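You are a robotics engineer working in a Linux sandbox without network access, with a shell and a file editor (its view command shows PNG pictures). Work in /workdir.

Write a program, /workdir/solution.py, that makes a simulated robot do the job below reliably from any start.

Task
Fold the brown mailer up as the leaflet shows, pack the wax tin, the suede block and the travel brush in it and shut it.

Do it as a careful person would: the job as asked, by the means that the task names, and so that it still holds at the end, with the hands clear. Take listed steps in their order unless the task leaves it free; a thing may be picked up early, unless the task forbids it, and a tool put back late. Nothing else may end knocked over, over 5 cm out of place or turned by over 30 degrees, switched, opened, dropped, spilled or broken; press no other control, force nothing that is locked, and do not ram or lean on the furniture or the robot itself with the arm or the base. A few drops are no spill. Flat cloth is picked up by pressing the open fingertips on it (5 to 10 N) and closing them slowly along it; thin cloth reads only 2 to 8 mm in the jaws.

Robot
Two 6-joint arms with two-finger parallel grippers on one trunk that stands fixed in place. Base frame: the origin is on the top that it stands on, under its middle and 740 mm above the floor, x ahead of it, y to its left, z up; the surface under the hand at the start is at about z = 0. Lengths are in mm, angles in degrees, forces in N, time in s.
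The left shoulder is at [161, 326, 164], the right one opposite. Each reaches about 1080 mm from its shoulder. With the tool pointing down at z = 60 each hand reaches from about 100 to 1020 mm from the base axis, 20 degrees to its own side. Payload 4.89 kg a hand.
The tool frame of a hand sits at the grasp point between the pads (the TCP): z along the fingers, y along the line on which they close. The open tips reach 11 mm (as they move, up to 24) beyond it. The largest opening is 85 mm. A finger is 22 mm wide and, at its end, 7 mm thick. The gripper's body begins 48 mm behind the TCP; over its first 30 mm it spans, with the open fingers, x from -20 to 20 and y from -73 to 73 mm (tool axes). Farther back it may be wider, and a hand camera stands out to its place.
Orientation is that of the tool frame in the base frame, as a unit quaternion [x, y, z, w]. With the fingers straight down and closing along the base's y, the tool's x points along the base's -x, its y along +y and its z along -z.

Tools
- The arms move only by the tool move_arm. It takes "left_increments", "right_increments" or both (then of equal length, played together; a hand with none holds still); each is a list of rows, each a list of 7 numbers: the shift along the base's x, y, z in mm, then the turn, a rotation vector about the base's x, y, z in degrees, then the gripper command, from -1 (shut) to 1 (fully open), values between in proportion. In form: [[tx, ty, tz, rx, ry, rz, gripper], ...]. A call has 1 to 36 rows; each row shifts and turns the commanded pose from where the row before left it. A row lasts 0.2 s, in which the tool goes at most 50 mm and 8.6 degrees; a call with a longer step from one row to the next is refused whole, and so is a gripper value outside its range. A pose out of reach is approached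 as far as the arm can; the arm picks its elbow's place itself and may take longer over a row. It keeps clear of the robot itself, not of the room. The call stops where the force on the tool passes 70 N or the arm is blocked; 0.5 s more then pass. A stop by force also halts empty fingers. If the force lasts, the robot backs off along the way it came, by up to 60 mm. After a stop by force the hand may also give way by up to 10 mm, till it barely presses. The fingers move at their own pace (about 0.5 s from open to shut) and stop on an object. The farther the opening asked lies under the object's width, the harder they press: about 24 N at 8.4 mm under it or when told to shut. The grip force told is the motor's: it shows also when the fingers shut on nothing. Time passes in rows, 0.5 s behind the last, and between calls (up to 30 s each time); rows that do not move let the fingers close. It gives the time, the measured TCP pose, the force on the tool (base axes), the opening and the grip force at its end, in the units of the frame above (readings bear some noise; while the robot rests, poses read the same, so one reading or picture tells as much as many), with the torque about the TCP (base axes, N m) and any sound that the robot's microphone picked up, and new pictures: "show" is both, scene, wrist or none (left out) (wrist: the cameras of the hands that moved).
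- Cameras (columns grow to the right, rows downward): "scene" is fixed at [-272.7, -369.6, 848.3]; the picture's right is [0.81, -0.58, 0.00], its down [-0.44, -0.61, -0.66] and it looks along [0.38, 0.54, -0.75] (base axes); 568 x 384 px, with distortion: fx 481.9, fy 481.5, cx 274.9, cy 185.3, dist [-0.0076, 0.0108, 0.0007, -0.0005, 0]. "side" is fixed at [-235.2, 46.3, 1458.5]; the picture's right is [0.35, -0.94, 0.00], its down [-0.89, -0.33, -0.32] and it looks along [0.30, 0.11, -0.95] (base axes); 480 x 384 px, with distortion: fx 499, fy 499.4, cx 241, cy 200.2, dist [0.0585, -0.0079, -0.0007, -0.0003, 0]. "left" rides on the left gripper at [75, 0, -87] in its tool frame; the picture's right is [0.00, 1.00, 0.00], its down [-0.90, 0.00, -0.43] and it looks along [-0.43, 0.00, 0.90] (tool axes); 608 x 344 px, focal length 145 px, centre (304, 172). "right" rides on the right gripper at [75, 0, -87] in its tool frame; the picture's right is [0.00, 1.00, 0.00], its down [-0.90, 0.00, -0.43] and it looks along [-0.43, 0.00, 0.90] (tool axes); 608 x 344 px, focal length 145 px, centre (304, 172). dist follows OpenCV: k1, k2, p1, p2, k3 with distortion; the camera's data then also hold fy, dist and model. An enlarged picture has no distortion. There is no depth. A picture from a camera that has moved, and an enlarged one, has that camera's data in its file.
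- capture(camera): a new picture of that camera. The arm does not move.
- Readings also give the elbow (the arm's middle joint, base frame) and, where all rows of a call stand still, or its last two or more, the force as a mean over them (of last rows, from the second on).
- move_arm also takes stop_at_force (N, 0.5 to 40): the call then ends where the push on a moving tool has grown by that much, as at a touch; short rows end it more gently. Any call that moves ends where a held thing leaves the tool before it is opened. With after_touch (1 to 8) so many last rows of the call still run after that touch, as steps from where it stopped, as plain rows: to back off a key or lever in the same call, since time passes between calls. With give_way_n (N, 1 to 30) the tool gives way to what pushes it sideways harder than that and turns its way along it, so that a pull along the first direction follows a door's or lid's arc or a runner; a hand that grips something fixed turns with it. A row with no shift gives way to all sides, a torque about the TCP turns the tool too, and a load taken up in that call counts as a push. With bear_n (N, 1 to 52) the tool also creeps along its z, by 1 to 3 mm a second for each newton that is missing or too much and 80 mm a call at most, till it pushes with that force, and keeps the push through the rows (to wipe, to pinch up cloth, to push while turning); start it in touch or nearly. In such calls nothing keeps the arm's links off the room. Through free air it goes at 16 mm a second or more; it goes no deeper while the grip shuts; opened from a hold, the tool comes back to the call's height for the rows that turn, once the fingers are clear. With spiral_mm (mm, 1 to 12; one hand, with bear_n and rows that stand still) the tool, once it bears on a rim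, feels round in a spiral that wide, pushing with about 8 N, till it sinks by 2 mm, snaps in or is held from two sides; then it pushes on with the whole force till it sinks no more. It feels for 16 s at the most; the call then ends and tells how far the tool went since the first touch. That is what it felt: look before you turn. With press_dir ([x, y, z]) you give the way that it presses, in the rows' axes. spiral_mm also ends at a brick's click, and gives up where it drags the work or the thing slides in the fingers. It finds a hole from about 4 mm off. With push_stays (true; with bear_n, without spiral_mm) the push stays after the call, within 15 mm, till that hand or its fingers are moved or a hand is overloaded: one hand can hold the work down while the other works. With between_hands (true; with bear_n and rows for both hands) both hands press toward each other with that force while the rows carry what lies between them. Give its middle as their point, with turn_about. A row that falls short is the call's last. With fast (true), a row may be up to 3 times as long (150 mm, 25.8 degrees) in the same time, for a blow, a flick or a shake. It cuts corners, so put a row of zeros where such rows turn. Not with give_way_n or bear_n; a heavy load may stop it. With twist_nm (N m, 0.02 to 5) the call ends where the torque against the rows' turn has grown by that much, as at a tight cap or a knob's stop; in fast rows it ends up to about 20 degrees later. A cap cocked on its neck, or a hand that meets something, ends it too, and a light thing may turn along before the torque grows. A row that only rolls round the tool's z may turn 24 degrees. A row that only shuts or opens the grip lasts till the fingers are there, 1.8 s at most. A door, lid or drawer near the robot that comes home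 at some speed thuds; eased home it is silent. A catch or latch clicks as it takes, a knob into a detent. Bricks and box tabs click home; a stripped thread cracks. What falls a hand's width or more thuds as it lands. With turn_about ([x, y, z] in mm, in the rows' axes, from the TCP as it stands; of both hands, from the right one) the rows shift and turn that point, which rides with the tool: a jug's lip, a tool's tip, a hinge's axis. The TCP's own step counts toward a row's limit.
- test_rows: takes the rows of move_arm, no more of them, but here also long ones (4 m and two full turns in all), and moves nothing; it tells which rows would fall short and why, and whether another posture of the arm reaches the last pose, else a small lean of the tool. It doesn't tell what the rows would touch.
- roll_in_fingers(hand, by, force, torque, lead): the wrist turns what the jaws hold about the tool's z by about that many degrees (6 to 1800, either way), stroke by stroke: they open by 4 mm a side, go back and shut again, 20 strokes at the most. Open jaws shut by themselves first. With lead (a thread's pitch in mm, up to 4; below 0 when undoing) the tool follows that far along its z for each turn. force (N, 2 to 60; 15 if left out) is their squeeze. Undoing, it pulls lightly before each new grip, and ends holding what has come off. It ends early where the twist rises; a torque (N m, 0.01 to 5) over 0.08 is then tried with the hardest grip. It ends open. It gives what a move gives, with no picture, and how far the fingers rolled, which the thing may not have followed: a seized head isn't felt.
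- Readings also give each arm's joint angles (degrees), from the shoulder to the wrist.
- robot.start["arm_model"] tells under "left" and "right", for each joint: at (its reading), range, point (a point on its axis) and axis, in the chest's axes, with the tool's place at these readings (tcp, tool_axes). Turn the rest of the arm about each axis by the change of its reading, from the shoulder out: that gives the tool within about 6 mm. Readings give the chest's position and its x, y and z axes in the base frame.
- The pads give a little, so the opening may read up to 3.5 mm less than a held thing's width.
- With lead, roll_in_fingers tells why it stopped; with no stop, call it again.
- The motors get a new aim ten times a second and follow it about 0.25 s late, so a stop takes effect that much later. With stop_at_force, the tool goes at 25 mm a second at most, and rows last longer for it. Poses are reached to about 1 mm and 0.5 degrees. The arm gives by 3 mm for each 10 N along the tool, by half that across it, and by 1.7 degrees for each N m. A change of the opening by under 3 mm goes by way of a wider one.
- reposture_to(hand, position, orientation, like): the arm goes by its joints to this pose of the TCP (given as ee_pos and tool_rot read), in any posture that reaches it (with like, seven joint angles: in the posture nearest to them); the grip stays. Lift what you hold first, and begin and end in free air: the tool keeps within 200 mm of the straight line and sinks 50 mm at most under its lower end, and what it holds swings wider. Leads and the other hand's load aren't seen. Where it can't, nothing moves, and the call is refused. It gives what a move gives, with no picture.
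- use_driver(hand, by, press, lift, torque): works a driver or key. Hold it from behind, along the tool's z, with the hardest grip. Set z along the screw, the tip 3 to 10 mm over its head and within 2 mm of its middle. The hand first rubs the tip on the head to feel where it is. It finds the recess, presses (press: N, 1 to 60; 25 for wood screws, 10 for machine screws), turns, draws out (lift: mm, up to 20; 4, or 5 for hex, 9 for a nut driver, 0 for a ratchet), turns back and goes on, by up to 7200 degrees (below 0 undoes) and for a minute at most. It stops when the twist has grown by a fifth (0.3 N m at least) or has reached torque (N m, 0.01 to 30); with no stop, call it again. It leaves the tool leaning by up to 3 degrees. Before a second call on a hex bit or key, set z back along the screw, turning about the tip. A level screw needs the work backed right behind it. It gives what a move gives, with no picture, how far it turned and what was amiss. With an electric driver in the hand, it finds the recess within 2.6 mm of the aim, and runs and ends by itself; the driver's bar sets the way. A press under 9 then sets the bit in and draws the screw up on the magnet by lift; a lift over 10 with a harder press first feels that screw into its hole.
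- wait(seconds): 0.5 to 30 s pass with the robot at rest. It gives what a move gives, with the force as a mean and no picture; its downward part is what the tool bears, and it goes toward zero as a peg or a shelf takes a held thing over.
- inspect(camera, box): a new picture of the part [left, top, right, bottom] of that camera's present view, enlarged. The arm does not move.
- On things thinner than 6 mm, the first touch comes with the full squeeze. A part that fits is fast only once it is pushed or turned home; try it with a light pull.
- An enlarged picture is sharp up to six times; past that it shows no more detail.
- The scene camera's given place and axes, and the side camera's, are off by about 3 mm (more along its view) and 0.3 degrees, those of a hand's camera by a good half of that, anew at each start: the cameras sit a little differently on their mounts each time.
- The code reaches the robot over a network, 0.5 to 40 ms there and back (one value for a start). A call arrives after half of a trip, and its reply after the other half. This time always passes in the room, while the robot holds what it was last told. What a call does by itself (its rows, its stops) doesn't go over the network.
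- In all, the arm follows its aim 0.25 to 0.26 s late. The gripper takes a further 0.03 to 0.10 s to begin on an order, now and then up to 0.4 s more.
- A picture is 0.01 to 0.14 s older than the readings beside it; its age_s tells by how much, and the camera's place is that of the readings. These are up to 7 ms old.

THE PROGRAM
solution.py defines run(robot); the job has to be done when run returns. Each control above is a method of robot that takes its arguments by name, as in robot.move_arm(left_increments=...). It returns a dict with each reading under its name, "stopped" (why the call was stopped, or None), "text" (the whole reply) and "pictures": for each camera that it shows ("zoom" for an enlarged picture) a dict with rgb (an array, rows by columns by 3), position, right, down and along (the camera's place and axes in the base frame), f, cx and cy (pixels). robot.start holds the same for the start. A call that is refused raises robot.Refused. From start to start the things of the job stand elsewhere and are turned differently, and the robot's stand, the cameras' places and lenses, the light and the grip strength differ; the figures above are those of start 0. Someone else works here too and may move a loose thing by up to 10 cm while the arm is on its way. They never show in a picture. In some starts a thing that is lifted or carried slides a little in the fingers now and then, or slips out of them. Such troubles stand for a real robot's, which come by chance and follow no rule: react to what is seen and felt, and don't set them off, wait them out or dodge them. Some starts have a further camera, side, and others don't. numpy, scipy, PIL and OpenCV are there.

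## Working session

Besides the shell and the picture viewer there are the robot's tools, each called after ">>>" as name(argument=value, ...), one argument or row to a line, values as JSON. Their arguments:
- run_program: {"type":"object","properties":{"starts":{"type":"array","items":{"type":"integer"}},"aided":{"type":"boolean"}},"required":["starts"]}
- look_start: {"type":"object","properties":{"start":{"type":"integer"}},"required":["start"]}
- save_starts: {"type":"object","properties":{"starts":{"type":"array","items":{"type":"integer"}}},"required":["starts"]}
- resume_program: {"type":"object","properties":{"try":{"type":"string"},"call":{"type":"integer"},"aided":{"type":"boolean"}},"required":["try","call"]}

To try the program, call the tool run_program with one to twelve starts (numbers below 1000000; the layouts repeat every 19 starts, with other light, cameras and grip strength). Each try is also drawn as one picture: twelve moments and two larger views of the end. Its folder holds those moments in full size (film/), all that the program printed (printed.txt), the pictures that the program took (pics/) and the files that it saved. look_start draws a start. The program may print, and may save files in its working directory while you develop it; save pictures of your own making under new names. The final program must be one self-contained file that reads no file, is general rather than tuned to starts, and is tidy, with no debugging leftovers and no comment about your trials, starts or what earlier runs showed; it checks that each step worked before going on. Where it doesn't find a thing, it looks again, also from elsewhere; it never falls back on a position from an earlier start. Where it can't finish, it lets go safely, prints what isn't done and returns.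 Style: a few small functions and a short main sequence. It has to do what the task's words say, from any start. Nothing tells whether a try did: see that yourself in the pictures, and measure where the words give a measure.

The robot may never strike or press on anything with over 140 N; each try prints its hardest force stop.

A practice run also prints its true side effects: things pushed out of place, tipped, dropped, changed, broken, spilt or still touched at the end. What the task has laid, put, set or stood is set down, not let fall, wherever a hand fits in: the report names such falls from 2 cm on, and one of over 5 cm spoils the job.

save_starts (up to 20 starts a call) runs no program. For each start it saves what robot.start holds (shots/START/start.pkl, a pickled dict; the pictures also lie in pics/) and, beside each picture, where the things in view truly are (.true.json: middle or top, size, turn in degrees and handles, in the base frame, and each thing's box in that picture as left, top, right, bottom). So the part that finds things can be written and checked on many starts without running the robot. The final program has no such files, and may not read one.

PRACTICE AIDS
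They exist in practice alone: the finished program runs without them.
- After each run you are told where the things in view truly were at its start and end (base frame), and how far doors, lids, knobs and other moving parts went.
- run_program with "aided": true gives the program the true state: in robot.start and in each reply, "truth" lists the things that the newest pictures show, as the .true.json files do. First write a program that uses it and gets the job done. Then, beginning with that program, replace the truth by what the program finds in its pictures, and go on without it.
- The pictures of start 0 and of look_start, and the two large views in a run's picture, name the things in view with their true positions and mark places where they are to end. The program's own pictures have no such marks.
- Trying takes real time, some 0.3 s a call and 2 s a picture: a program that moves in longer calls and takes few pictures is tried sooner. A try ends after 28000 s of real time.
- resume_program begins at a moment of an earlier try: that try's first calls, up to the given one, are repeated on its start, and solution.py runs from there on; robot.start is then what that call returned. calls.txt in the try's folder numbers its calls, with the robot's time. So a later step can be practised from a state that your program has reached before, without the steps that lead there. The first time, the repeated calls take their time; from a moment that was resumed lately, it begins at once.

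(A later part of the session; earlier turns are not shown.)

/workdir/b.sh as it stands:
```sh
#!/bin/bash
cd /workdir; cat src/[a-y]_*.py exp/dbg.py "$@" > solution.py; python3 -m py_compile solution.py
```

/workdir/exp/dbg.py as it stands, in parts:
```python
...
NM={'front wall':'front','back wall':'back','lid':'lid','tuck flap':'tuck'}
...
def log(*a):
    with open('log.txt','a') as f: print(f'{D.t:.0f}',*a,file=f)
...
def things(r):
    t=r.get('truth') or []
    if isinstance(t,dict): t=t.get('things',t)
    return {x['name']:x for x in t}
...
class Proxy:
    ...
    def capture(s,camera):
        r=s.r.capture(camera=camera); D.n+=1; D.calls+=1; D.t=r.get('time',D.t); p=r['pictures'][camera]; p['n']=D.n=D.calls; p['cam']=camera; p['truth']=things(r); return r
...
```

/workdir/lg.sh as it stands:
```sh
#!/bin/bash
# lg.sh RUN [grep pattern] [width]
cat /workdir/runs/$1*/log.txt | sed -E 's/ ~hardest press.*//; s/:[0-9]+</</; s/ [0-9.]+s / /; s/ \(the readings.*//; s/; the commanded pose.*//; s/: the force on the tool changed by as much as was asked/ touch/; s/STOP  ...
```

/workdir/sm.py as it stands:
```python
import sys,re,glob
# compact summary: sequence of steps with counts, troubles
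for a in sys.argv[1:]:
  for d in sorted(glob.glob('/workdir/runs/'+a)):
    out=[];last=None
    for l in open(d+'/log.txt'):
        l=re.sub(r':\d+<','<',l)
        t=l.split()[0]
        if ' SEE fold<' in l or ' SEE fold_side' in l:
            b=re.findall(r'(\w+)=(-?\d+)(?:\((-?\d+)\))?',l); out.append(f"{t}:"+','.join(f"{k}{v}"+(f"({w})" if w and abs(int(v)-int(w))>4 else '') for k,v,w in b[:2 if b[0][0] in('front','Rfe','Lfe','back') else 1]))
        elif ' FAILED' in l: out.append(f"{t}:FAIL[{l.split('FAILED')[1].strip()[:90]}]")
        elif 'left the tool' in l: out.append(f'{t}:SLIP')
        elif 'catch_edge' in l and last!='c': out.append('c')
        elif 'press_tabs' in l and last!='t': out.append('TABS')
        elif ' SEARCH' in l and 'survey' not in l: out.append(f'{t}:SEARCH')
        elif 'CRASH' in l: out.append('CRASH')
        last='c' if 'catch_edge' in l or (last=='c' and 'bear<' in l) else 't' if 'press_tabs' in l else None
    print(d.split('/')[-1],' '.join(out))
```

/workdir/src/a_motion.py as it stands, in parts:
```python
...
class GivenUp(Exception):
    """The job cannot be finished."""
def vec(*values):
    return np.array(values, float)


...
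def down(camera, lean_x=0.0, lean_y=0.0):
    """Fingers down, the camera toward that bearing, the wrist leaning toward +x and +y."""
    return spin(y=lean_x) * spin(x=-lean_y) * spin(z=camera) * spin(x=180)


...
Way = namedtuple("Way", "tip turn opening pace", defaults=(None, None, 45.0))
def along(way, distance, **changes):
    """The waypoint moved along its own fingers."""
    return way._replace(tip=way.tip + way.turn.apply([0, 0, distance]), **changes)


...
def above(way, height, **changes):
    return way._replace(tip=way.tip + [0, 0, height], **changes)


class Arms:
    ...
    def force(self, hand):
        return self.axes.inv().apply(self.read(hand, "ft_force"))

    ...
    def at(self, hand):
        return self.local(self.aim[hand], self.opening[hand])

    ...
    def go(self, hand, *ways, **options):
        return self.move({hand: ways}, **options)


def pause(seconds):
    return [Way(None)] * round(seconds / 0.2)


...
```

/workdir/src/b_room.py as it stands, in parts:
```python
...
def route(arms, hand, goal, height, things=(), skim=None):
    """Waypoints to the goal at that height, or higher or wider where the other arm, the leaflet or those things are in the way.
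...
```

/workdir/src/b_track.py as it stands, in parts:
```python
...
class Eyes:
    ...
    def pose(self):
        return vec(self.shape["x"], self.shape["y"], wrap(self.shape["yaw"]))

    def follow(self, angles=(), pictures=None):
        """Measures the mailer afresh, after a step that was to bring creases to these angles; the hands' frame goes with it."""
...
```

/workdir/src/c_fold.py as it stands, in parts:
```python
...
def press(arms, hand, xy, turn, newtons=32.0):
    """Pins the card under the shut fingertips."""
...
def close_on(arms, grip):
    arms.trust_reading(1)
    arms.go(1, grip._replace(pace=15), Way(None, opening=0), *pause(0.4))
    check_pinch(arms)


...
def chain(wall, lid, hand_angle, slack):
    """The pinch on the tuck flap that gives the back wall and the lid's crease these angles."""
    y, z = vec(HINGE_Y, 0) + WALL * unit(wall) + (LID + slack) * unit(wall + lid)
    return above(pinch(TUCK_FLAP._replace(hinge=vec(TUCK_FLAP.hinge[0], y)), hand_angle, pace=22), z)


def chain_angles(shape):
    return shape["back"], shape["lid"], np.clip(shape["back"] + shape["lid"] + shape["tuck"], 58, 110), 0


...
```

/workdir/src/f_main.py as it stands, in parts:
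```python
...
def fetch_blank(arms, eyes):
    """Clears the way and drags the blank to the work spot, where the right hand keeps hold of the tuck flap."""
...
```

```bash
cd /workdir && for d in runs/03[6-9]_* runs/04*; do n=$(grep -c 'pull_taut' $d/log.txt 2>/dev/null); k=$(grep -c 'press:[0-9]*<fold_back_wall' $d/log.txt 2>/dev/null); echo -n "$(basename $d | sed s/_start/_/):$n/$k  "; done; echo; python3 sm.py '04[0-4]*' | cut -c1-170
```

```text
036_14:0/2  036_16:0/0  036_18:0/2  036_2:0/2  036_36:0/2  036_5:0/2  036_8:0/2  036_9:0/2  037_104:0/2  037_111:0/2  037_113:0/2  037_115:0/2  037_118:0/2  037_120:0/2  037_124:1/2  037_127:0/2  038_104:0/2  038_111:1/2  038_114:0/2  038_117:1/2  038_121:1/2  038_125:0/2  038_126:0/2  038_129:1/2  038_131:0/2  039_115:0/0  039_116:0/0  039_117:0/0  039_118:0/0  039_120:0/0  039_124:0/0  039_126:0/0  039_132:0/0  040_117:2/2  040_131:1/2  040_132:1/2  040_135:0/2  040_138:0/2  040_141:0/2  040_142:0/2  040_145:0/2  040_147:1/2  040_149:0/0  041_117:1/0  041_131:0/0  042_131:0/2  042_141:2/2  042_142:0/2  042_149:0/2  042_158:0/2  042_159:1/2  042_162:0/2  042_163:2/2  042_165:0/2  042_167:0/2  043_142:/  044_141:1/2  044_142:0/2  044_163:0/2  044_164:1/2  044_166:0/2  044_170:0/2  044_171:0/2  044_172:1/2  044_173:0/2  044_174:0/2  044_175:0/2  044_176:11/8  
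040_start117 c 141:back82,lid-37 c 174:front87,Lfe-12 212:Rfe90,Rbe90 246:Lfe90,Lbe90 266:front88,back83 c 306:Rw98(90) c 346:Lw97 478:back84,lid-5 500:back85,lid-6 519:b
040_start131 27:SLIP 40:SEARCH c 158:back71(37),lid-24(33) c 201:front89,back81(36) 239:back45(31),lid-38(33) 278:back45(28),lid-38(33) 316:back44(27),lid-38(33)
040_start132 c 120:back81,lid-35 c 153:front89,Lfe-12 190:Rfe90,Rbe90 224:Lfe90,Lbe90 244:front88,back81 c 276:SLIP 286:Rw83 TABS 298:Rw90 c 332:FAIL[roll_side<fold_side 
040_start135 c 155:back80,lid-38 c 188:front91,Lfe-14 226:Rfe90(96),Rbe90 259:Lfe90,Lbe90 279:front88,back82 c 319:Rw87 c 357:Lw84 497:back84,lid-9 520:back84,lid-7 538:b
040_start138 c 166:back83,lid-39 c 200:front88,Lfe-12 239:front95(77),Rfe90 273:Lfe90,Lbe90 293:front90,back83 c 334:Rw97 c 374:Lw98 474:back84,lid-9 497:back85,lid-7 515
040_start141 65:SLIP 74:SEARCH c 189:back21(82),lid-38 c c 241:front85,Lfe-8 280:back6(69),Rfe90(95) 332:Lfe90(95),Lbe90 352:front91,back83 379:SLIP 388:Rw98 TABS 418:FAI
040_start142 c 153:back80,lid-35 c 186:front91,Lfe-13 225:Rfe90(95),Rbe90 258:Lfe90,Lbe90 278:front87,back83 c 318:Rw85 352:Lw2 352:Lw4 c 401:Lw87 434:FAIL[pick<transfer 
040_start145 c 163:back82,lid-37 c c 205:front93,Lfe-18 243:Rfe90,Rbe90 277:Lfe90,Lbe90 297:front90,back83 c 335:Rw91 c 373:Lw90 514:back86,lid-13 536:back85,lid-11 554:b
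040_start147 c c 196:back81,lid-38 220:front88,Lfe-12 257:Rfe90,Rbe90 290:Lfe90,Lbe90 311:front88,back83 c 349:Rw91 c 389:Lw97 545:back84,lid-6 568:back87,lid-7 586:back8
040_start149 96:FAIL[slide_blank<turn_blank stopped in row 7 (right hand): the force on the tool passed its lim] 103:FAIL[slide_blank<turn_blank stopped in row 8 (right h
041_start117 16:FAIL[pick<transfer out of reach] c
041_start131 c
042_start131 c 133:back80,lid-36 c 166:front90,Lfe-12 204:Rfe90,Rbe90 238:Lfe90,Lbe90 258:front89,back83 c 296:Rw89 c 336:Lw90 452:back88,lid-15 475:back87,lid-11 494:bac
042_start141 c 168:back77,lid-31 c c 209:front87,tuck40(30) 247:Lbe-12(-4) 282:Lfe90(95),Lbe90 302:front89,back80 c 346:Rw49 346:Rw49 382:Rw50 382:Rw49 419:Rw50 419:Rw50
042_start142 c 159:back80,lid-36 c 193:front89,Lfe-12 231:Rfe90(95),Rbe90 264:Lfe90,Lbe90 285:front89,back82 c 325:Rw90 c 364:Lw89 403:FAIL[pick<transfer out of reach] 41
042_start149 25:SLIP 39:SEARCH 80:SLIP 96:FAIL[pick<transfer out of reach] 142:SEARCH c c c c 387:back80,lid-38 412:front87,Lfe-10 451:Rfe90(96),Rbe90 486:Lfe90(96),Lbe90
042_start158 c 125:back81,lid-37 c 159:front89,Lfe-13 198:Rfe90,Rbe90 232:Lfe90,Lbe90 252:front88,back82 c 293:Rw88 c 333:Lw89 496:back88,lid-14 519:back87,lid-12 538:bac
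042_start159 c 208:back80,lid-44 c 242:front89,Lfe-13 281:Rfe90(95),Rbe90 315:Lfe90,Lbe90 336:front89,back82 c 377:Rw89 c 418:Lw98 527:back84,lid-7 550:back84,lid-5 568:b
042_start162 c 128:back80,lid-36 c 161:front89,Lfe-12 199:Rfe90(95),Rbe90 233:Lfe90,Lbe98(89) 253:front88,back82 c 287:SLIP 293:Rw88 c 335:Lw88 481:back86,lid-10 505:back
042_start163 c c 202:back81,lid-36 227:front87,Lfe-11 238:FAIL[sweep_ear<fold_ear stopped in row 7 (left hand): the force on the tool passed its limit at] 289:Lfe90,Lbe90
042_start165 c 194:back80,lid-41 c 228:front88,Lfe-14 266:Rfe90,Rbe90 300:Lfe90(95),Lbe90 320:front89,back83 c 359:Rw89 c 400:Lw88 515:back86,lid-12 538:back85,lid-10 556
042_start167 c c 137:FAIL[catch_edge<lift_flap stopped in row 4 (left hand): the force on the tool passed its limit ] c c 318:back81,lid-34 342:front85,Lfe-8 381:front84(Traceback (most recent call last):
  File "/workdir/sm.py", line 6, in <module>
    for l in open(d+'/log.txt'):
             ~~~~^^^^^^^^^^^^^^
FileNotFoundError: [Errno 2] No such file or directory: '/workdir/runs/043_start142/log.txt'
```

```bash
cd /workdir && cat > exp/chain.py <<'EOF'

import os
def angles_now(arms):
    T={}
    for c in('left','scene'): T.update(things(arms.robot.r.capture(camera=c)))
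    P={NM[n[13:]]:t['now'] for n,t in T.items() if 'now' in t and n[13:] in NM}
    return [P.get(k) for k in('back','lid','tuck')]
def peek(tag,arms):
    a=angles_now(arms); log('PEEK',tag,a,arms.force(1).round()); return a
UP=[(25, 0, 65, 4), (60, 0, 85, 5), (107, 0, 120, 5.5)]
UPT=[(25, 0, 85, 4), (60, 0, 125, 5), (107, 0, 135, 5.5)]
BAD=[(25, 0, 65, 4), (60, 0, 85, -12), (107, 0, 120, -14)]
TAUT=[(107, 0, 120, 5.5)]
DOWN=[(60, 0, 80, 3), (12, 0, 51, 2)]
PUSH=[(30, -30, 51, 0), (37, -42, 51, 0), (45, -54, 51, 0)]
WRONG=[(BAD,3),([(60, 0, 80, -20), (12, 0, 51, -20)],1),(PUSH,.6),([(110, -70, 75, 0), (153, -80, 90, 0)], 7), ([(90, -40, 90, 0)], 0.4),'free','grip']
VAR=[
 [(UP,3),'free','grip',(UP,3),(DOWN,.4),'free','grip',(UP,3),([(60,0,80,3),(35,0,50,2)],0),([(55,-30,51,0),(68,-54,51,0)],.6),'free'],
 [(BAD,3),'free','grip',(UP,3),(DOWN,.4),(PUSH,.6),'free'],
 [(BAD,3),(TAUT,8),(DOWN,.4),(PUSH,.6),'free'],
 [(BAD,3),(TAUT,3),(DOWN,.4),(PUSH,.6),'free'],
 [(BAD,3),(TAUT,3),([(60,0,70,3),(35,0,48,2)],0),([(55,-30,48,0),(68,-54,48,0)],.6),'free'],
 [(BAD,3),(TAUT,3),'free','grip',(UPT,3),([(60,0,100,3),(30,0,50,2)],0),([(48,-30,50,0),(63,-54,50,0)],.6),'free'],
 [*WRONG,(UP,3),(DOWN,.4),(PUSH,.6),'free'],
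 [*WRONG,(UPT,8),([(60,0,110,3),(30,0,50,2)],0),([(48,-30,50,0),(63,-54,50,0)],.6),'free'],
]
LAY={3:0,10:1,12:2,6:3,2:4,17:5,7:6,1:7}
LP={1:(132,63),2:(178,-49),3:(203,14),6:(163,-5),7:(145,49),10:(200,42),12:(184,44),17:(170,-51)}
def fold_tray(arms,eyes):
    lay=min(LP,key=lambda k:np.linalg.norm(eyes.pose()[:2]-LP[k])); log('VARIANT',LAY[lay],os.getcwd())
    fetch_blank(arms, eyes)
    turn, last = down(-90, -17, -15), chain_angles(eyes.shape)
    arms.go(-1, *route(arms, -1, Way(vec(0, -24, 50), turn, 0), 200))
    eyes.follow()
    press(arms, -1, (0, -24), turn, 38)
    for step in VAR[LAY[lay]]:
        if step=='free':
            arms.go(1, Way(None, opening=70), along(arms.at(1), -45, opening=70),*pause(1.6)); a=peek('free',arms)
        elif step=='grip':
            last=chain_angles(dict(zip(('back','lid','tuck'),a)))
            arms.go(1, above(arms.at(1),20), along(chain(*last), -55, opening=70)); close_on(arms, chain(*last)._replace(opening=70)); peek('grip',arms)
        else:
            leg,seconds=step
            arms.go(1, *(chain(*angles) for a, b in zip([last, *leg], leg) for angles in np.linspace(a, b, 5)[1:]), *pause(seconds))
            last = leg[-1]; peek(last,arms)
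    raise GivenUp('exp')
def let_go(arms): pass
EOF
./b.sh exp/chain.py; python3 -c "print([(s,s%19) for s in range(190,209)])"
```

```text
[(190, 0), (191, 1), (192, 2), (193, 3), (194, 4), (195, 5), (196, 6), (197, 7), (198, 8), (199, 9), (200, 10), (201, 11), (202, 12), (203, 13), (204, 14), (205, 15), (206, 16), (207, 17), (208, 18)]
```

>>> run_program(
  starts=[191,192,193,196,197,200,202,207],
  aided=true,
)

```text
start 191: the program ran to its end; ended at 142 s after 84 calls; force stops 0; side effects: care box is still touched; picture: runs/045_start191/film.png
truly, at the start (base frame, mm): brown mailer middle [132.0, 63.0, 1.0], turned -86.0 degrees; wax tin middle [81.0, -286.0, 9.0], turned -180.0 degrees; brown mailer inside top [136.0, 63.0, 2.0], turned -86.0 degrees; suede block middle [24.0, 269.0, 8.0], turned 140.0 degrees; travel brush middle [289.0, -278.0, 11.0], turned 122.0 degrees; mailer leaflet middle [493.0, 354.0, 133.0], turned -77.0 degrees; brown mailer tuck flap middle [365.0, 80.0, 1.0], turned to -0.0 degrees (shut 90.0, open 0.0); brown mailer left lid wing middle [283.0, 175.0, 1.0], turned to 0.0 degrees (shut 90.0, open 0.0); brown mailer lid middle [290.0, 74.0, 1.0], turned to -0.0 degrees (shut 90.0, open 0.0)
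truly, at the end (base frame, mm): brown mailer middle [236.0, -20.0, 1.0], turned -90.0 degrees; wax tin middle [81.0, -286.0, 9.0], turned -180.0 degrees; brown mailer inside top [240.0, -20.0, 2.0], turned -90.0 degrees; suede block middle [340.0, 284.0, 8.0], turned 179.0 degrees; travel brush middle [339.0, -298.0, 11.0], turned 90.0 degrees; brown mailer front wall middle [157.0, -20.0, 1.0], turned to 0.9 degrees (shut 90.0, open 0.0); brown mailer back wall middle [315.0, -19.0, 10.0], turned to 16.0 degrees (shut 90.0, open 0.0); brown mailer left front ear middle [159.0, 85.0, 2.0], turned to 0.2 degrees (shut 90.0, open 0.0); brown mailer left outer wall middle [236.0, 97.0, 1.0], turned to 0.1 degrees (shut 90.0, open 0.0); brown mailer tuck flap middle [405.0, -19.0, 124.0], turned to 5.7 degrees (shut 90.0, open 0.0); brown mailer right front ear middle [159.0, -124.0, 1.0], turned to 0.1 degrees (shut 90.0, open 0.0); brown mailer right outer wall middle [237.0, -137.0, 1.0], turned to 0.0 degrees (shut 90.0, open 0.0); brown mailer left back ear middle [313.0, 85.0, 9.0], turned to 0.4 degrees (shut 90.0, open 0.0); brown mailer left wall top middle [236.0, 131.0, 1.0], turned to -0.0 degrees (shut 90.0, open 0.0); brown mailer right back ear middle [313.0, -124.0, 9.0], turned to 0.5 degrees (shut 90.0, open 0.0); brown mailer right wall top middle [237.0, -170.0, 1.0], turned to -0.0 degrees (shut 90.0, open 0.0)
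truly, parts that move: brown mailer tuck flap turns from 90 (shut) to 0 (open) degrees: -0 at the start, -42.3 to 57.9 on the way, 5.7 at the end; brown mailer left lid wing turns from 90 (shut) to 0 (open) degrees: 0 at the start, 0 to 0.3 on the way, 0.3 at the end; brown mailer lid turns from 90 (shut) to 0 (open) degrees: -0 at the start, -0 to 79.9 on the way, 37.9 at the end; brown mailer left back ear turns from 90 (shut) to 0 (open) degrees: 0 at the start, 0 to 0.4 on the way, 0.4 at the end; brown mailer back wall turns from 90 (shut) to 0 (open) degrees: -0 at the start, -0.1 to 80 on the way, 16 at the end; brown mailer right lid wing turns from 90 (shut) to 0 (open) degrees: 0 at the start, 0 to 0.5 on the way, 0.4 at the end; brown mailer right back ear turns from 90 (shut) to 0 (open) degrees: 0 at the start, 0 to 0.5 on the way, 0.5 at the end; brown mailer right inner wall turns from 90 (shut) to 0 (open) degrees: -0 at the start, -0 to -0 on the way, -0 at the end
CRASH   File "solution.py", line 892, in chain_angles
    return shape["back"], shape["lid"], np.clip(shape["back"] + shape["lid"] + shape["tuck"], 58, 110), 0
                                                ~~~~~~~~~~~~~~^~~~~~~~~~~~~~
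TypeError: unsupported operand type(s) for +: 'float' and 'NoneType'

start 192: the program ran to its end; ended at 124 s after 79 calls; force stops 0; side effects: care box is still touched; picture: runs/045_start192/film.png
truly, at the start (base frame, mm): brown mailer middle [178.0, -49.0, 1.0], turned -85.0 degrees; wax tin middle [40.0, -263.0, 9.0], turned -80.0 degrees; brown mailer inside top [182.0, -48.0, 2.0], turned -85.0 degrees; suede block middle [199.0, 252.0, 8.0], turned -19.0 degrees; travel brush middle [308.0, -275.0, 11.0], turned 135.0 degrees; brown mailer tuck flap middle [410.0, -28.0, 1.0], turned to -0.0 degrees (shut 90.0, open 0.0); brown mailer lid middle [336.0, -35.0, 1.0], turned to -0.0 degrees (shut 90.0, open 0.0); brown mailer right lid wing middle [345.0, -135.0, 1.0], turned to 0.0 degrees (shut 90.0, open 0.0); brown mailer left lid wing middle [327.0, 65.0, 1.0], turned to 0.0 degrees (shut 90.0, open 0.0); brown mailer back wall middle [258.0, -42.0, 1.0], turned to -0.0 degrees (shut 90.0, open 0.0); brown mailer right back ear middle [265.0, -146.0, 1.0], turned to 0.0 degrees (shut 90.0, open 0.0); brown mailer left back ear middle [247.0, 62.0, 1.0], turned to 0.0 degrees (shut 90.0, open 0.0)
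truly, at the end (base frame, mm): brown mailer middle [240.0, -14.0, 1.0], turned -90.0 degrees; wax tin middle [40.0, -263.0, 9.0], turned -80.0 degrees; brown mailer inside top [244.0, -14.0, 2.0], turned -90.0 degrees; suede block middle [280.0, 279.0, 8.0], turned 0.0 degrees; travel brush middle [341.0, -299.0, 11.0], turned -90.0 degrees; brown mailer front wall middle [161.0, -15.0, 2.0], turned to 1.4 degrees (shut 90.0, open 0.0); brown mailer tuck flap middle [437.0, -13.0, 103.0], turned to 10.0 degrees (shut 90.0, open 0.0); brown mailer back wall middle [318.0, -14.0, 11.0], turned to 17.9 degrees (shut 90.0, open 0.0); brown mailer left front ear middle [162.0, 90.0, 2.0], turned to 0.2 degrees (shut 90.0, open 0.0); brown mailer left outer wall middle [239.0, 103.0, 1.0], turned to 0.2 degrees (shut 90.0, open 0.0); brown mailer right front ear middle [163.0, -119.0, 2.0], turned to 0.1 degrees (shut 90.0, open 0.0); brown mailer lid middle [383.0, -14.0, 51.0], turned to 22.8 degrees (shut 90.0, open 0.0); brown mailer right outer wall middle [241.0, -131.0, 1.0], turned to 0.1 degrees (shut 90.0, open 0.0); brown mailer right lid wing middle [384.0, -114.0, 51.0], turned to 0.4 degrees (shut 90.0, open 0.0); brown mailer left back ear middle [316.0, 91.0, 10.0], turned to 0.2 degrees (shut 90.0, open 0.0); brown mailer left wall top middle [239.0, 136.0, 1.0], turned to -0.0 degrees (shut 90.0, open 0.0)
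truly, parts that move: brown mailer tuck flap turns from 90 (shut) to 0 (open) degrees: -0 at the start, -8.4 to 58.5 on the way, 10 at the end; brown mailer lid turns from 90 (shut) to 0 (open) degrees: -0 at the start, -0 to 53.1 on the way, 22.8 at the end; brown mailer right lid wing turns from 90 (shut) to 0 (open) degrees: 0 at the start, 0 to 0.4 on the way, 0.4 at the end; brown mailer left lid wing turns from 90 (shut) to 0 (open) degrees: 0 at the start, 0 to 0.2 on the way, 0.2 at the end; brown mailer back wall turns from 90 (shut) to 0 (open) degrees: -0 at the start, -0.1 to 95.2 on the way, 17.9 at the end; brown mailer right back ear turns from 90 (shut) to 0 (open) degrees: 0 at the start, 0 to 0.4 on the way, 0.4 at the end; brown mailer left back ear turns from 90 (shut) to 0 (open) degrees: 0 at the start, 0 to 0.2 on the way, 0.2 at the end; brown mailer right outer wall turns from 90 (shut) to 0 (open) degrees: -0 at the start, -0 to 0.1 on the way, 0.1 at the end
Not finished: exp

start 193: the program ran to its end; ended at 337 s after 172 calls; force stops 0; side effects: care box lid is still touched; picture: runs/045_start193/film.png
truly, at the start (base frame, mm): brown mailer middle [203.0, 14.0, 1.0], turned -86.0 degrees; wax tin middle [69.0, -250.0, 9.0], turned -54.0 degrees; brown mailer inside top [207.0, 14.0, 2.0], turned -86.0 degrees; suede block middle [81.0, 182.0, 8.0], turned 167.0 degrees; travel brush middle [217.0, -138.0, 13.0], turned 168.0 degrees; brown mailer tuck flap middle [436.0, 30.0, 1.0], turned to -0.0 degrees (shut 90.0, open 0.0); brown mailer left lid wing middle [354.0, 125.0, 1.0], turned to 0.0 degrees (shut 90.0, open 0.0); mailer leaflet middle [514.0, 441.0, 133.0], turned -81.0 degrees;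 brown mailer lid middle [361.0, 24.0, 1.0], turned to -0.0 degrees (shut 90.0, open 0.0); brown mailer left back ear middle [274.0, 123.0, 1.0], turned to 0.0 degrees (shut 90.0, open 0.0); brown mailer back wall middle [283.0, 19.0, 1.0], turned to -0.0 degrees (shut 90.0, open 0.0); brown mailer right lid wing middle [368.0, -76.0, 1.0], turned to 0.0 degrees (shut 90.0, open 0.0); brown mailer left wall top middle [193.0, 164.0, 1.0], turned to -0.0 degrees (shut 90.0, open 0.0); brown mailer left outer wall middle [195.0, 130.0, 1.0], turned to -0.0 degrees (shut 90.0, open 0.0); brown mailer left inner wall middle [191.0, 196.0, 1.0], turned to -0.0 degrees (shut 90.0, open 0.0); brown mailer right back ear middle [288.0, -85.0, 1.0], turned to 0.0 degrees (shut 90.0, open 0.0)
truly, at the end (base frame, mm): brown mailer middle [309.0, 97.0, 1.0], turned -103.0 degrees; wax tin middle [69.0, -250.0, 9.0], turned -54.0 degrees; brown mailer inside top [313.0, 96.0, 2.0], turned -103.0 degrees; suede block middle [361.0, 381.0, 8.0], turned 0.0 degrees; travel brush middle [340.0, -297.0, 11.0], turned -90.0 degrees; brown mailer lid middle [463.0, 62.0, 1.0], turned to 0.2 degrees (shut 90.0, open 0.0); brown mailer back wall middle [387.0, 79.0, 1.0], turned to -0.1 degrees (shut 90.0, open 0.0); brown mailer tuck flap middle [534.0, 46.0, 12.0], turned to 24.2 degrees (shut 90.0, open 0.0); brown mailer right lid wing middle [441.0, -36.0, 1.0], turned to 0.5 degrees (shut 90.0, open 0.0); brown mailer right back ear middle [362.0, -22.0, 1.0], turned to 0.5 degrees (shut 90.0, open 0.0); brown mailer left lid wing middle [486.0, 160.0, 1.0], turned to 0.3 degrees (shut 90.0, open 0.0); brown mailer left back ear middle [408.0, 182.0, 1.0], turned to 0.3 degrees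 (shut 90.0, open 0.0); brown mailer right outer wall middle [283.0, -17.0, 1.0], turned to 0.0 degrees (shut 90.0, open 0.0); brown mailer right wall top middle [276.0, -50.0, 1.0], turned to -0.0 degrees (shut 90.0, open 0.0); brown mailer left outer wall middle [335.0, 211.0, 1.0], turned to 0.0 degrees (shut 90.0, open 0.0); brown mailer right inner wall middle [269.0, -81.0, 1.0], turned to 0.0 degrees (shut 90.0, open 0.0)
truly, parts that move: brown mailer tuck flap turns from 90 (shut) to 0 (open) degrees: -0 at the start, -0 to 57 on the way, 24.2 at the end; brown mailer left lid wing turns from 90 (shut) to 0 (open) degrees: 0 at the start, 0 to 0.3 on the way, 0.3 at the end; brown mailer lid turns from 90 (shut) to 0 (open) degrees: -0 at the start, -0.1 to 0.2 on the way, 0.2 at the end; brown mailer left back ear turns from 90 (shut) to 0 (open) degrees: 0 at the start, 0 to 0.3 on the way, 0.3 at the end; brown mailer back wall turns from 90 (shut) to 0 (open) degrees: -0 at the start, -0.1 to 0.1 on the way, -0.1 at the end; brown mailer right lid wing turns from 90 (shut) to 0 (open) degrees: 0 at the start, 0 to 0.5 on the way, 0.5 at the end; brown mailer left wall top turns from 90 (shut) to 0 (open) degrees: -0 at the start, -0.2 to 1.4 on the way, -0.2 at the end; brown mailer left outer wall turns from 90 (shut) to 0 (open) degrees: -0 at the start, -0.1 to -0 on the way, 0 at the end
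Not finished: the blank could not be brought to the work spot

start 196: the program ran to its end; ended at 112 s after 69 calls; force stops 0; side effects: care box is still touched; picture: runs/045_start196/film.png
truly, at the start (base frame, mm): brown mailer middle [163.0, -5.0, 1.0], turned -83.0 degrees; wax tin middle [376.0, -194.0, 9.0], turned -117.0 degrees; brown mailer inside top [167.0, -5.0, 2.0], turned -83.0 degrees; suede block middle [61.0, 273.0, 8.0], turned -143.0 degrees; travel brush middle [38.0, -258.0, 11.0], turned -72.0 degrees; brown mailer tuck flap middle [395.0, 24.0, 1.0], turned to -0.0 degrees (shut 90.0, open 0.0); brown mailer lid middle [320.0, 14.0, 1.0], turned to -0.0 degrees (shut 90.0, open 0.0); brown mailer left lid wing middle [308.0, 114.0, 1.0], turned to 0.0 degrees (shut 90.0, open 0.0); brown mailer right lid wing middle [333.0, -86.0, 1.0], turned to 0.0 degrees (shut 90.0, open 0.0)
truly, at the end (base frame, mm): brown mailer middle [239.0, -18.0, 1.0], turned -90.0 degrees; wax tin middle [340.0, -280.0, 9.0], turned -117.0 degrees; brown mailer inside top [243.0, -18.0, 2.0], turned -90.0 degrees; suede block middle [61.0, 273.0, 8.0], turned -143.0 degrees; travel brush middle [38.0, -258.0, 11.0], turned -72.0 degrees; brown mailer tuck flap middle [449.0, -18.0, 76.0], turned to 24.1 degrees (shut 90.0, open 0.0); brown mailer front wall middle [160.0, -18.0, 2.0], turned to 1.3 degrees (shut 90.0, open 0.0); brown mailer back wall middle [318.0, -18.0, 5.0], turned to 7.8 degrees (shut 90.0, open 0.0); brown mailer left front ear middle [161.0, 86.0, 2.0], turned to 0.1 degrees (shut 90.0, open 0.0); brown mailer left outer wall middle [238.0, 99.0, 1.0], turned to 0.1 degrees (shut 90.0, open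 0.0); brown mailer lid middle [390.0, -18.0, 32.0], turned to 20.5 degrees (shut 90.0, open 0.0); brown mailer right front ear middle [161.0, -123.0, 2.0], turned to 0.3 degrees (shut 90.0, open 0.0); brown mailer right outer wall middle [239.0, -135.0, 1.0], turned to 0.3 degrees (shut 90.0, open 0.0); brown mailer right lid wing middle [391.0, -118.0, 32.0], turned to 0.4 degrees (shut 90.0, open 0.0); brown mailer left back ear middle [316.0, 87.0, 5.0], turned to 0.2 degrees (shut 90.0, open 0.0); brown mailer left wall top middle [238.0, 132.0, 1.0], turned to -0.0 degrees (shut 90.0, open 0.0)
truly, parts that move: brown mailer tuck flap turns from 90 (shut) to 0 (open) degrees: -0 at the start, -5.1 to 58.7 on the way, 24.1 at the end; brown mailer lid turns from 90 (shut) to 0 (open) degrees: -0 at the start, -0 to 47 on the way, 20.5 at the end; brown mailer left lid wing turns from 90 (shut) to 0 (open) degrees: 0 at the start, 0 to 0.3 on the way, 0.3 at the end; brown mailer right lid wing turns from 90 (shut) to 0 (open) degrees: 0 at the start, 0 to 0.4 on the way, 0.4 at the end; brown mailer left back ear turns from 90 (shut) to 0 (open) degrees: 0 at the start, 0 to 0.3 on the way, 0.2 at the end; brown mailer right back ear turns from 90 (shut) to 0 (open) degrees: 0 at the start, 0 to 0.4 on the way, 0.4 at the end; brown mailer right wall top turns from 90 (shut) to 0 (open) degrees: -0 at the start, -0 to -0 on the way, -0 at the end; brown mailer right inner wall turns from 90 (shut) to 0 (open) degrees: -0 at the start, -0 to -0 on the way, -0 at the end
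Not finished: exp

start 197: the program ran to its end; ended at 180 s after 95 calls; force stops 0; side effects: care box is still touched; picture: runs/045_start197/film.png
truly, at the start (base frame, mm): brown mailer middle [145.0, 49.0, 1.0], turned -99.0 degrees; wax tin middle [158.0, -215.0, 9.0], turned 175.0 degrees; brown mailer inside top [149.0, 48.0, 2.0], turned -99.0 degrees; suede block middle [83.0, 279.0, 8.0], turned 0.0 degrees; travel brush middle [4.0, -167.0, 11.0], turned 9.0 degrees; mailer leaflet middle [499.0, 378.0, 133.0], turned -103.0 degrees; brown mailer left lid wing middle [318.0, 123.0, 1.0], turned to 0.0 degrees (shut 90.0, open 0.0); brown mailer left back ear middle [239.0, 140.0, 1.0], turned to 0.0 degrees (shut 90.0, open 0.0); brown mailer tuck flap middle [375.0, 12.0, 1.0], turned to -0.0 degrees (shut 90.0, open 0.0); brown mailer right lid wing middle [286.0, -75.0, 1.0], turned to 0.0 degrees (shut 90.0, open 0.0); brown mailer left inner wall middle [174.0, 230.0, 1.0], turned to -0.0 degrees (shut 90.0, open 0.0); brown mailer lid middle [301.0, 24.0, 1.0], turned to -0.0 degrees (shut 90.0, open 0.0); brown mailer left wall top middle [169.0, 198.0, 1.0], turned to -0.0 degrees (shut 90.0, open 0.0); brown mailer left outer wall middle [164.0, 165.0, 1.0], turned to -0.0 degrees (shut 90.0, open 0.0); brown mailer back wall middle [224.0, 37.0, 1.0], turned to -0.0 degrees (shut 90.0, open 0.0)
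truly, at the end (base frame, mm): brown mailer middle [239.0, -18.0, 1.0], turned -90.0 degrees; wax tin middle [340.0, -280.0, 9.0], turned -7.0 degrees; brown mailer inside top [243.0, -17.0, 2.0], turned -90.0 degrees; suede block middle [299.0, 303.0, 8.0], turned -1.0 degrees; travel brush middle [441.0, -242.0, 11.0], turned -90.0 degrees; brown mailer front wall middle [160.0, -18.0, 1.0], turned to 0.2 degrees (shut 90.0, open 0.0); brown mailer left front ear middle [161.0, 87.0, 1.0], turned to 0.2 degrees (shut 90.0, open 0.0); brown mailer back wall middle [318.0, -17.0, 10.0], turned to 16.0 degrees (shut 90.0, open 0.0); brown mailer left outer wall middle [239.0, 99.0, 1.0], turned to 0.1 degrees (shut 90.0, open 0.0); brown mailer tuck flap middle [411.0, -17.0, 123.0], turned to 5.8 degrees (shut 90.0, open 0.0); brown mailer right front ear middle [162.0, -122.0, 1.0], turned to 0.2 degrees (shut 90.0, open 0.0); brown mailer right outer wall middle [240.0, -135.0, 1.0], turned to 0.1 degrees (shut 90.0, open 0.0); brown mailer left back ear middle [316.0, 87.0, 9.0], turned to 0.4 degrees (shut 90.0, open 0.0); brown mailer left wall top middle [239.0, 133.0, 1.0], turned to 0.0 degrees (shut 90.0, open 0.0); brown mailer right back ear middle [316.0, -122.0, 9.0], turned to 0.4 degrees (shut 90.0, open 0.0); brown mailer right wall top middle [240.0, -168.0, 1.0], turned to -0.0 degrees (shut 90.0, open 0.0)
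truly, parts that move: brown mailer left lid wing turns from 90 (shut) to 0 (open) degrees: 0 at the start, 0 to 0.3 on the way, 0.3 at the end; brown mailer left back ear turns from 90 (shut) to 0 (open) degrees: 0 at the start, 0 to 0.5 on the way, 0.4 at the end; brown mailer tuck flap turns from 90 (shut) to 0 (open) degrees: -0 at the start, -42.1 to 62.5 on the way, 5.8 at the end; brown mailer right lid wing turns from 90 (shut) to 0 (open) degrees: 0 at the start, 0 to 0.5 on the way, 0.4 at the end; brown mailer left inner wall turns from 90 (shut) to 0 (open) degrees: -0 at the start, -0 to -0 on the way, -0 at the end; brown mailer lid turns from 90 (shut) to 0 (open) degrees: -0 at the start, -0 to 78 on the way, 37.9 at the end; brown mailer left wall top turns from 90 (shut) to 0 (open) degrees: -0 at the start, -0 to -0 on the way, 0 at the end; brown mailer left outer wall turns from 90 (shut) to 0 (open) degrees: -0 at the start, -0 to 0.2 on the way, 0.1 at the end
CRASH   File "solution.py", line 892, in chain_angles
    return shape["back"], shape["lid"], np.clip(shape["back"] + shape["lid"] + shape["tuck"], 58, 110), 0
                                                ~~~~~~~~~~~~~~^~~~~~~~~~~~~~
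TypeError: unsupported operand type(s) for +: 'float' and 'NoneType'

start 200: the program ran to its end; ended at 103 s after 61 calls; force stops 0; side effects: care box is still touched; picture: runs/045_start200/film.png
truly, at the start (base frame, mm): brown mailer middle [200.0, 42.0, 1.0], turned -90.0 degrees; brown mailer inside top [204.0, 42.0, 2.0], turned -90.0 degrees; suede block middle [181.0, 374.0, 8.0], turned 127.0 degrees; mailer leaflet middle [475.0, 472.0, 133.0], turned -90.0 degrees; brown mailer left lid wing middle [358.0, 143.0, 1.0], turned to 0.0 degrees (shut 90.0, open 0.0); brown mailer left back ear middle [278.0, 147.0, 1.0], turned to 0.0 degrees (shut 90.0, open 0.0); brown mailer tuck flap middle [433.0, 42.0, 1.0], turned to -0.0 degrees (shut 90.0, open 0.0); brown mailer left inner wall middle [200.0, 225.0, 1.0], turned to -0.0 degrees (shut 90.0, open 0.0); brown mailer left wall top middle [200.0, 193.0, 1.0], turned to -0.0 degrees (shut 90.0, open 0.0); brown mailer lid middle [358.0, 42.0, 1.0], turned to -0.0 degrees (shut 90.0, open 0.0); brown mailer right lid wing middle [358.0, -58.0, 1.0], turned to 0.0 degrees (shut 90.0, open 0.0); brown mailer left outer wall middle [200.0, 159.0, 1.0], turned to -0.0 degrees (shut 90.0, open 0.0); brown mailer back wall middle [279.0, 42.0, 1.0], turned to -0.0 degrees (shut 90.0, open 0.0); brown mailer right back ear middle [277.0, -62.0, 1.0], turned to 0.0 degrees (shut 90.0, open 0.0)
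truly, at the end (base frame, mm): brown mailer middle [240.0, -17.0, 1.0], turned -90.0 degrees; wax tin middle [340.0, -277.0, 9.0], turned 169.0 degrees; brown mailer inside top [244.0, -17.0, 2.0], turned -90.0 degrees; suede block middle [181.0, 374.0, 8.0], turned 127.0 degrees; travel brush middle [28.0, -180.0, 11.0], turned -127.0 degrees; brown mailer front wall middle [161.0, -17.0, 1.0], turned to 0.7 degrees (shut 90.0, open 0.0); brown mailer back wall middle [315.0, -17.0, 18.0], turned to 32.5 degrees (shut 90.0, open 0.0); brown mailer left front ear middle [162.0, 87.0, 1.0], turned to 0.1 degrees (shut 90.0, open 0.0); brown mailer left outer wall middle [240.0, 100.0, 1.0], turned to 0.0 degrees (shut 90.0, open 0.0); brown mailer right front ear middle [163.0, -122.0, 1.0], turned to 0.2 degrees (shut 90.0, open 0.0); brown mailer right outer wall middle [241.0, -134.0, 1.0], turned to 0.2 degrees (shut 90.0, open 0.0); brown mailer left back ear middle [313.0, 88.0, 17.0], turned to 0.2 degrees (shut 90.0, open 0.0); brown mailer left wall top middle [240.0, 133.0, 1.0], turned to -0.0 degrees (shut 90.0, open 0.0); brown mailer right back ear middle [314.0, -121.0, 17.0], turned to 0.4 degrees (shut 90.0, open 0.0); brown mailer right wall top middle [241.0, -167.0, 1.0], turned to -0.0 degrees (shut 90.0, open 0.0); brown mailer lid middle [369.0, -16.0, 73.0], turned to 21.8 degrees (shut 90.0, open 0.0)
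truly, parts that move: brown mailer left lid wing turns from 90 (shut) to 0 (open) degrees: 0 at the start, 0 to 0.3 on the way, 0.3 at the end; brown mailer left back ear turns from 90 (shut) to 0 (open) degrees: 0 at the start, 0 to 0.3 on the way, 0.2 at the end; brown mailer tuck flap turns from 90 (shut) to 0 (open) degrees: -0 at the start, -5.4 to 58.7 on the way, -5.4 at the end; brown mailer left inner wall turns from 90 (shut) to 0 (open) degrees: -0 at the start, -0 to -0 on the way, -0 at the end; brown mailer left wall top turns from 90 (shut) to 0 (open) degrees: -0 at the start, -0 to -0 on the way, -0 at the end; brown mailer lid turns from 90 (shut) to 0 (open) degrees: -0 at the start, -0 to 48.2 on the way, 21.8 at the end; brown mailer right lid wing turns from 90 (shut) to 0 (open) degrees: 0 at the start, 0 to 0.4 on the way, 0.4 at the end; brown mailer left outer wall turns from 90 (shut) to 0 (open) degrees: -0 at the start, -0 to 0.1 on the way, 0 at the end
CRASH .py", line 892, in chain_angles
    return shape["back"], shape["lid"], np.clip(shape["back"] + shape["lid"] + shape["tuck"], 58, 110), 0
                                                ~~~~~~~~~~~~~~~~~~~~~~~~~~~~~^~~~~~~~~~~~~~~
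TypeError: unsupported operand type(s) for +: 'float' and 'NoneType'

start 202: the program ran to its end; ended at 154 s after 85 calls; force stops 0; side effects: care box is still touched; picture: runs/045_start202/film.png
truly, at the start (base frame, mm): brown mailer middle [184.0, 44.0, 1.0], turned -92.0 degrees; wax tin middle [62.0, -213.0, 9.0], turned 104.0 degrees; brown mailer inside top [188.0, 43.0, 2.0], turned -92.0 degrees; suede block middle [199.0, 245.0, 10.0], turned 164.0 degrees; travel brush middle [187.0, -145.0, 13.0], turned 49.0 degrees; mailer leaflet middle [445.0, 458.0, 133.0], turned -94.0 degrees; brown mailer tuck flap middle [417.0, 36.0, 1.0], turned to -0.0 degrees (shut 90.0, open 0.0); brown mailer left lid wing middle [345.0, 139.0, 1.0], turned to 0.0 degrees (shut 90.0, open 0.0); brown mailer lid middle [342.0, 38.0, 1.0], turned to -0.0 degrees (shut 90.0, open 0.0); brown mailer right lid wing middle [339.0, -62.0, 1.0], turned to 0.0 degrees (shut 90.0, open 0.0); brown mailer left back ear middle [265.0, 145.0, 1.0], turned to 0.0 degrees (shut 90.0, open 0.0); brown mailer right back ear middle [258.0, -63.0, 1.0], turned to 0.0 degrees (shut 90.0, open 0.0)
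truly, at the end (base frame, mm): brown mailer middle [239.0, -18.0, 1.0], turned -90.0 degrees; wax tin middle [62.0, -213.0, 9.0], turned 104.0 degrees; brown mailer inside top [243.0, -18.0, 2.0], turned -90.0 degrees; suede block middle [321.0, 528.0, 8.0], turned -45.0 degrees; travel brush middle [341.0, -299.0, 11.0], turned 90.0 degrees; brown mailer tuck flap middle [452.0, -17.0, 72.0], turned to 26.0 degrees (shut 90.0, open 0.0); brown mailer front wall middle [160.0, -19.0, 2.0], turned to 1.3 degrees (shut 90.0, open 0.0); brown mailer left front ear middle [161.0, 85.0, 2.0], turned to 0.2 degrees (shut 90.0, open 0.0); brown mailer back wall middle [319.0, -18.0, 5.0], turned to 7.7 degrees (shut 90.0, open 0.0); brown mailer left outer wall middle [238.0, 99.0, 1.0], turned to 0.2 degrees (shut 90.0, open 0.0); brown mailer lid middle [392.0, -17.0, 30.0], turned to 18.0 degrees (shut 90.0, open 0.0); brown mailer right front ear middle [162.0, -124.0, 2.0], turned to 0.1 degrees (shut 90.0, open 0.0); brown mailer right outer wall middle [240.0, -135.0, 1.0], turned to 0.1 degrees (shut 90.0, open 0.0); brown mailer right lid wing middle [393.0, -118.0, 30.0], turned to 0.4 degrees (shut 90.0, open 0.0); brown mailer left back ear middle [316.0, 87.0, 5.0], turned to 0.3 degrees (shut 90.0, open 0.0); brown mailer left wall top middle [238.0, 132.0, 1.0], turned to -0.2 degrees (shut 90.0, open 0.0)
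truly, parts that move: brown mailer tuck flap turns from 90 (shut) to 0 (open) degrees: -0 at the start, -3.4 to 58.6 on the way, 26 at the end; brown mailer left lid wing turns from 90 (shut) to 0 (open) degrees: 0 at the start, 0 to 0.3 on the way, 0.3 at the end; brown mailer lid turns from 90 (shut) to 0 (open) degrees: -0 at the start, -0 to 43.3 on the way, 18 at the end; brown mailer right lid wing turns from 90 (shut) to 0 (open) degrees: 0 at the start, 0 to 0.4 on the way, 0.4 at the end; brown mailer left back ear turns from 90 (shut) to 0 (open) degrees: 0 at the start, 0 to 0.3 on the way, 0.3 at the end; brown mailer right back ear turns from 90 (shut) to 0 (open) degrees: 0 at the start, 0 to 0.4 on the way, 0.4 at the end; brown mailer left outer wall turns from 90 (shut) to 0 (open) degrees: -0 at the start, -0 to 0.2 on the way, 0.2 at the end; brown mailer left wall top turns from 90 (shut) to 0 (open) degrees: -0 at the start, -0.2 to -0 on the way, -0.2 at the end
Not finished: exp

start 207: the program ran to its end; ended at 81 s after 52 calls; force stops 0; side effects: care box is still touched; picture: runs/045_start207/film.png
truly, at the start (base frame, mm): brown mailer middle [170.0, -51.0, 1.0], turned -98.0 degrees; wax tin middle [170.0, -331.0, 9.0], turned -122.0 degrees; brown mailer inside top [174.0, -51.0, 2.0], turned -98.0 degrees; suede block middle [19.0, 195.0, 8.0], turned 42.0 degrees; travel brush middle [317.0, -308.0, 11.0], turned 89.0 degrees; brown mailer tuck flap middle [401.0, -85.0, 1.0], turned to -0.0 degrees (shut 90.0, open 0.0); brown mailer left lid wing middle [342.0, 25.0, 1.0], turned to 0.0 degrees (shut 90.0, open 0.0); brown mailer lid middle [326.0, -74.0, 1.0], turned to -0.0 degrees (shut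 90.0, open 0.0); brown mailer left back ear middle [262.0, 41.0, 1.0], turned to 0.0 degrees (shut 90.0, open 0.0); brown mailer right lid wing middle [312.0, -173.0, 1.0], turned to 0.0 degrees (shut 90.0, open 0.0); brown mailer back wall middle [249.0, -63.0, 1.0], turned to -0.0 degrees (shut 90.0, open 0.0); brown mailer right back ear middle [232.0, -166.0, 1.0], turned to 0.0 degrees (shut 90.0, open 0.0); brown mailer left outer wall middle [187.0, 65.0, 1.0], turned to -0.0 degrees (shut 90.0, open 0.0); brown mailer left wall top middle [192.0, 98.0, 1.0], turned to -0.0 degrees (shut 90.0, open 0.0); brown mailer left inner wall middle [197.0, 130.0, 1.0], turned to -0.0 degrees (shut 90.0, open 0.0)
truly, at the end (base frame, mm): brown mailer middle [240.0, -17.0, 1.0], turned -90.0 degrees; wax tin middle [170.0, -331.0, 9.0], turned -122.0 degrees; brown mailer inside top [244.0, -17.0, 2.0], turned -90.0 degrees; suede block middle [19.0, 195.0, 8.0], turned 42.0 degrees; travel brush middle [317.0, -308.0, 11.0], turned 89.0 degrees; brown mailer front wall middle [161.0, -17.0, 2.0], turned to 1.3 degrees (shut 90.0, open 0.0); brown mailer back wall middle [310.0, -17.0, 24.0], turned to 46.4 degrees (shut 90.0, open 0.0); brown mailer left front ear middle [163.0, 88.0, 2.0], turned to 0.2 degrees (shut 90.0, open 0.0); brown mailer left outer wall middle [240.0, 100.0, 1.0], turned to 0.2 degrees (shut 90.0, open 0.0); brown mailer right front ear middle [162.0, -121.0, 2.0], turned to 0.1 degrees (shut 90.0, open 0.0); brown mailer right outer wall middle [240.0, -134.0, 1.0], turned to 0.1 degrees (shut 90.0, open 0.0); brown mailer left back ear middle [309.0, 88.0, 22.0], turned to 0.2 degrees (shut 90.0, open 0.0); brown mailer left wall top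 middle [240.0, 134.0, 1.0], turned to -0.0 degrees (shut 90.0, open 0.0); brown mailer right back ear middle [308.0, -121.0, 22.0], turned to 0.4 degrees (shut 90.0, open 0.0); brown mailer lid middle [349.0, -17.0, 90.0], turned to 21.2 degrees (shut 90.0, open 0.0); brown mailer right wall top middle [240.0, -167.0, 1.0], turned to 0.0 degrees (shut 90.0, open 0.0)
truly, parts that move: brown mailer tuck flap turns from 90 (shut) to 0 (open) degrees: -0 at the start, -4.3 to 58.3 on the way, 6 at the end; brown mailer left lid wing turns from 90 (shut) to 0 (open) degrees: 0 at the start, 0 to 0.2 on the way, 0.2 at the end; brown mailer lid turns from 90 (shut) to 0 (open) degrees: -0 at the start, -0 to 45 on the way, 21.2 at the end; brown mailer left back ear turns from 90 (shut) to 0 (open) degrees: 0 at the start, 0 to 0.2 on the way, 0.2 at the end; brown mailer right lid wing turns from 90 (shut) to 0 (open) degrees: 0 at the start, 0 to 0.4 on the way, 0.4 at the end; brown mailer back wall turns from 90 (shut) to 0 (open) degrees: -0 at the start, -0.1 to 94.8 on the way, 46.4 at the end; brown mailer right back ear turns from 90 (shut) to 0 (open) degrees: 0 at the start, 0 to 0.4 on the way, 0.4 at the end; brown mailer left outer wall turns from 90 (shut) to 0 (open) degrees: -0 at the start, -0 to 0.2 on the way, 0.2 at the end
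CRASH .py", line 892, in chain_angles
    return shape["back"], shape["lid"], np.clip(shape["back"] + shape["lid"] + shape["tuck"], 58, 110), 0
                                                ~~~~~~~~~~~~~~~~~~~~~~~~~~~~~^~~~~~~~~~~~~~~
TypeError: unsupported operand type(s) for +: 'float' and 'NoneType'
```

```bash
cd /workdir && for s in 191 192 196 197 200 202 207; do ./lg.sh 045_start$s 'PEEK|VARIANT' 120; done
```

```text
6 VARIANT 7 /workdir/runs/045_start191
118 PEEK (107, 0, 120, -14) [80.0, 45.9, -5.8] [ 6. -0.  2.]
123 PEEK (12, 0, 51, -20) [-0.1, 21.5, 32.5] [ 2. 26. 11.]
126 PEEK (45, -54, 51, 0) [-0.1, 20.7, 32.5] [ 1. 20.  8.]
137 PEEK (153, -80, 90, 0) [52.7, 79.8, -42.3] [5. 1. 1.]
140 PEEK (90, -40, 90, 0) [43.0, 37.9, 8.7] [-3. -1. -2.]
142 PEEK free [16.0, None, 5.7] [ 0.  1. -0.]
6 VARIANT 4 /workdir/runs/045_start192
110 PEEK (107, 0, 120, -14) [81.0, 44.3, -4.8] [9. 0. 1.]
115 PEEK (107, 0, 120, 5.5) [95.2, 15.2, 5.4] [ 2.  2. -5.]
118 PEEK (35, 0, 48, 2) [30.5, 9.6, 7.7] [-0. -1. -2.]
121 PEEK (68, -54, 48, 0) [3.8, 53.1, -8.4] [-1.  3.  2.]
124 PEEK free [17.9, 22.8, 10.0] [-0. -1.  0.]
7 VARIANT 3 /workdir/runs/045_start196
96 PEEK (107, 0, 120, -14) [78.6, 47.0, -5.1] [ 1. -1.  2.]
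100 PEEK (107, 0, 120, 5.5) [95.4, 14.8, 6.7] [ 1.  3. -6.]
104 PEEK (12, 0, 51, 2) [5.5, 11.1, 33.9] [-3. -4.  0.]
108 PEEK (45, -54, 51, 0) [-0.1, 21.3, 33.0] [ 3. 24.  9.]
112 PEEK free [7.8, 20.5, 24.1] [ 0. -0.  1.]
5 VARIANT 6 /workdir/runs/045_start197
154 PEEK (107, 0, 120, -14) [81.8, 42.1, -3.5] [-6.  1.  1.]
159 PEEK (12, 0, 51, -20) [-0.1, 21.5, 32.8] [ 3. 27. 12.]
163 PEEK (45, -54, 51, 0) [-0.1, 20.4, 33.0] [ 2. 22.  8.]
174 PEEK (153, -80, 90, 0) [54.4, 77.9, -42.1] [3. 1. 1.]
176 PEEK (90, -40, 90, 0) [42.8, 37.9, 9.0] [-1. -0. -2.]
180 PEEK free [16.0, None, 5.8] [1. 1. 1.]
5 VARIANT 1 /workdir/runs/045_start200
99 PEEK (107, 0, 120, -14) [77.6, 48.2, -5.4] [3. 0. 2.]
103 PEEK free [32.5, 21.8, None] [0. 0. 0.]
7 VARIANT 2 /workdir/runs/045_start202
132 PEEK (107, 0, 120, -14) [80.6, 43.3, -3.4] [-7. -1.  2.]
142 PEEK (107, 0, 120, 5.5) [93.7, 16.0, 5.9] [ 2.  1. -5.]
146 PEEK (12, 0, 51, 2) [9.5, 5.7, 34.7] [-3. -9. -2.]
150 PEEK (45, -54, 51, 0) [-0.1, 22.2, 31.4] [ 2. 19.  9.]
154 PEEK free [7.7, 18.0, 26.0] [-1.  0. -0.]
6 VARIANT 5 /workdir/runs/045_start207
73 PEEK (107, 0, 120, -14) [79.8, 45.0, -4.3] [5. 0. 2.]
77 PEEK (107, 0, 120, 5.5) [94.8, 15.6, 6.0] [ 6.  2. -6.]
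81 PEEK free [46.4, 21.2, None] [ 0.  0. -0.]
```

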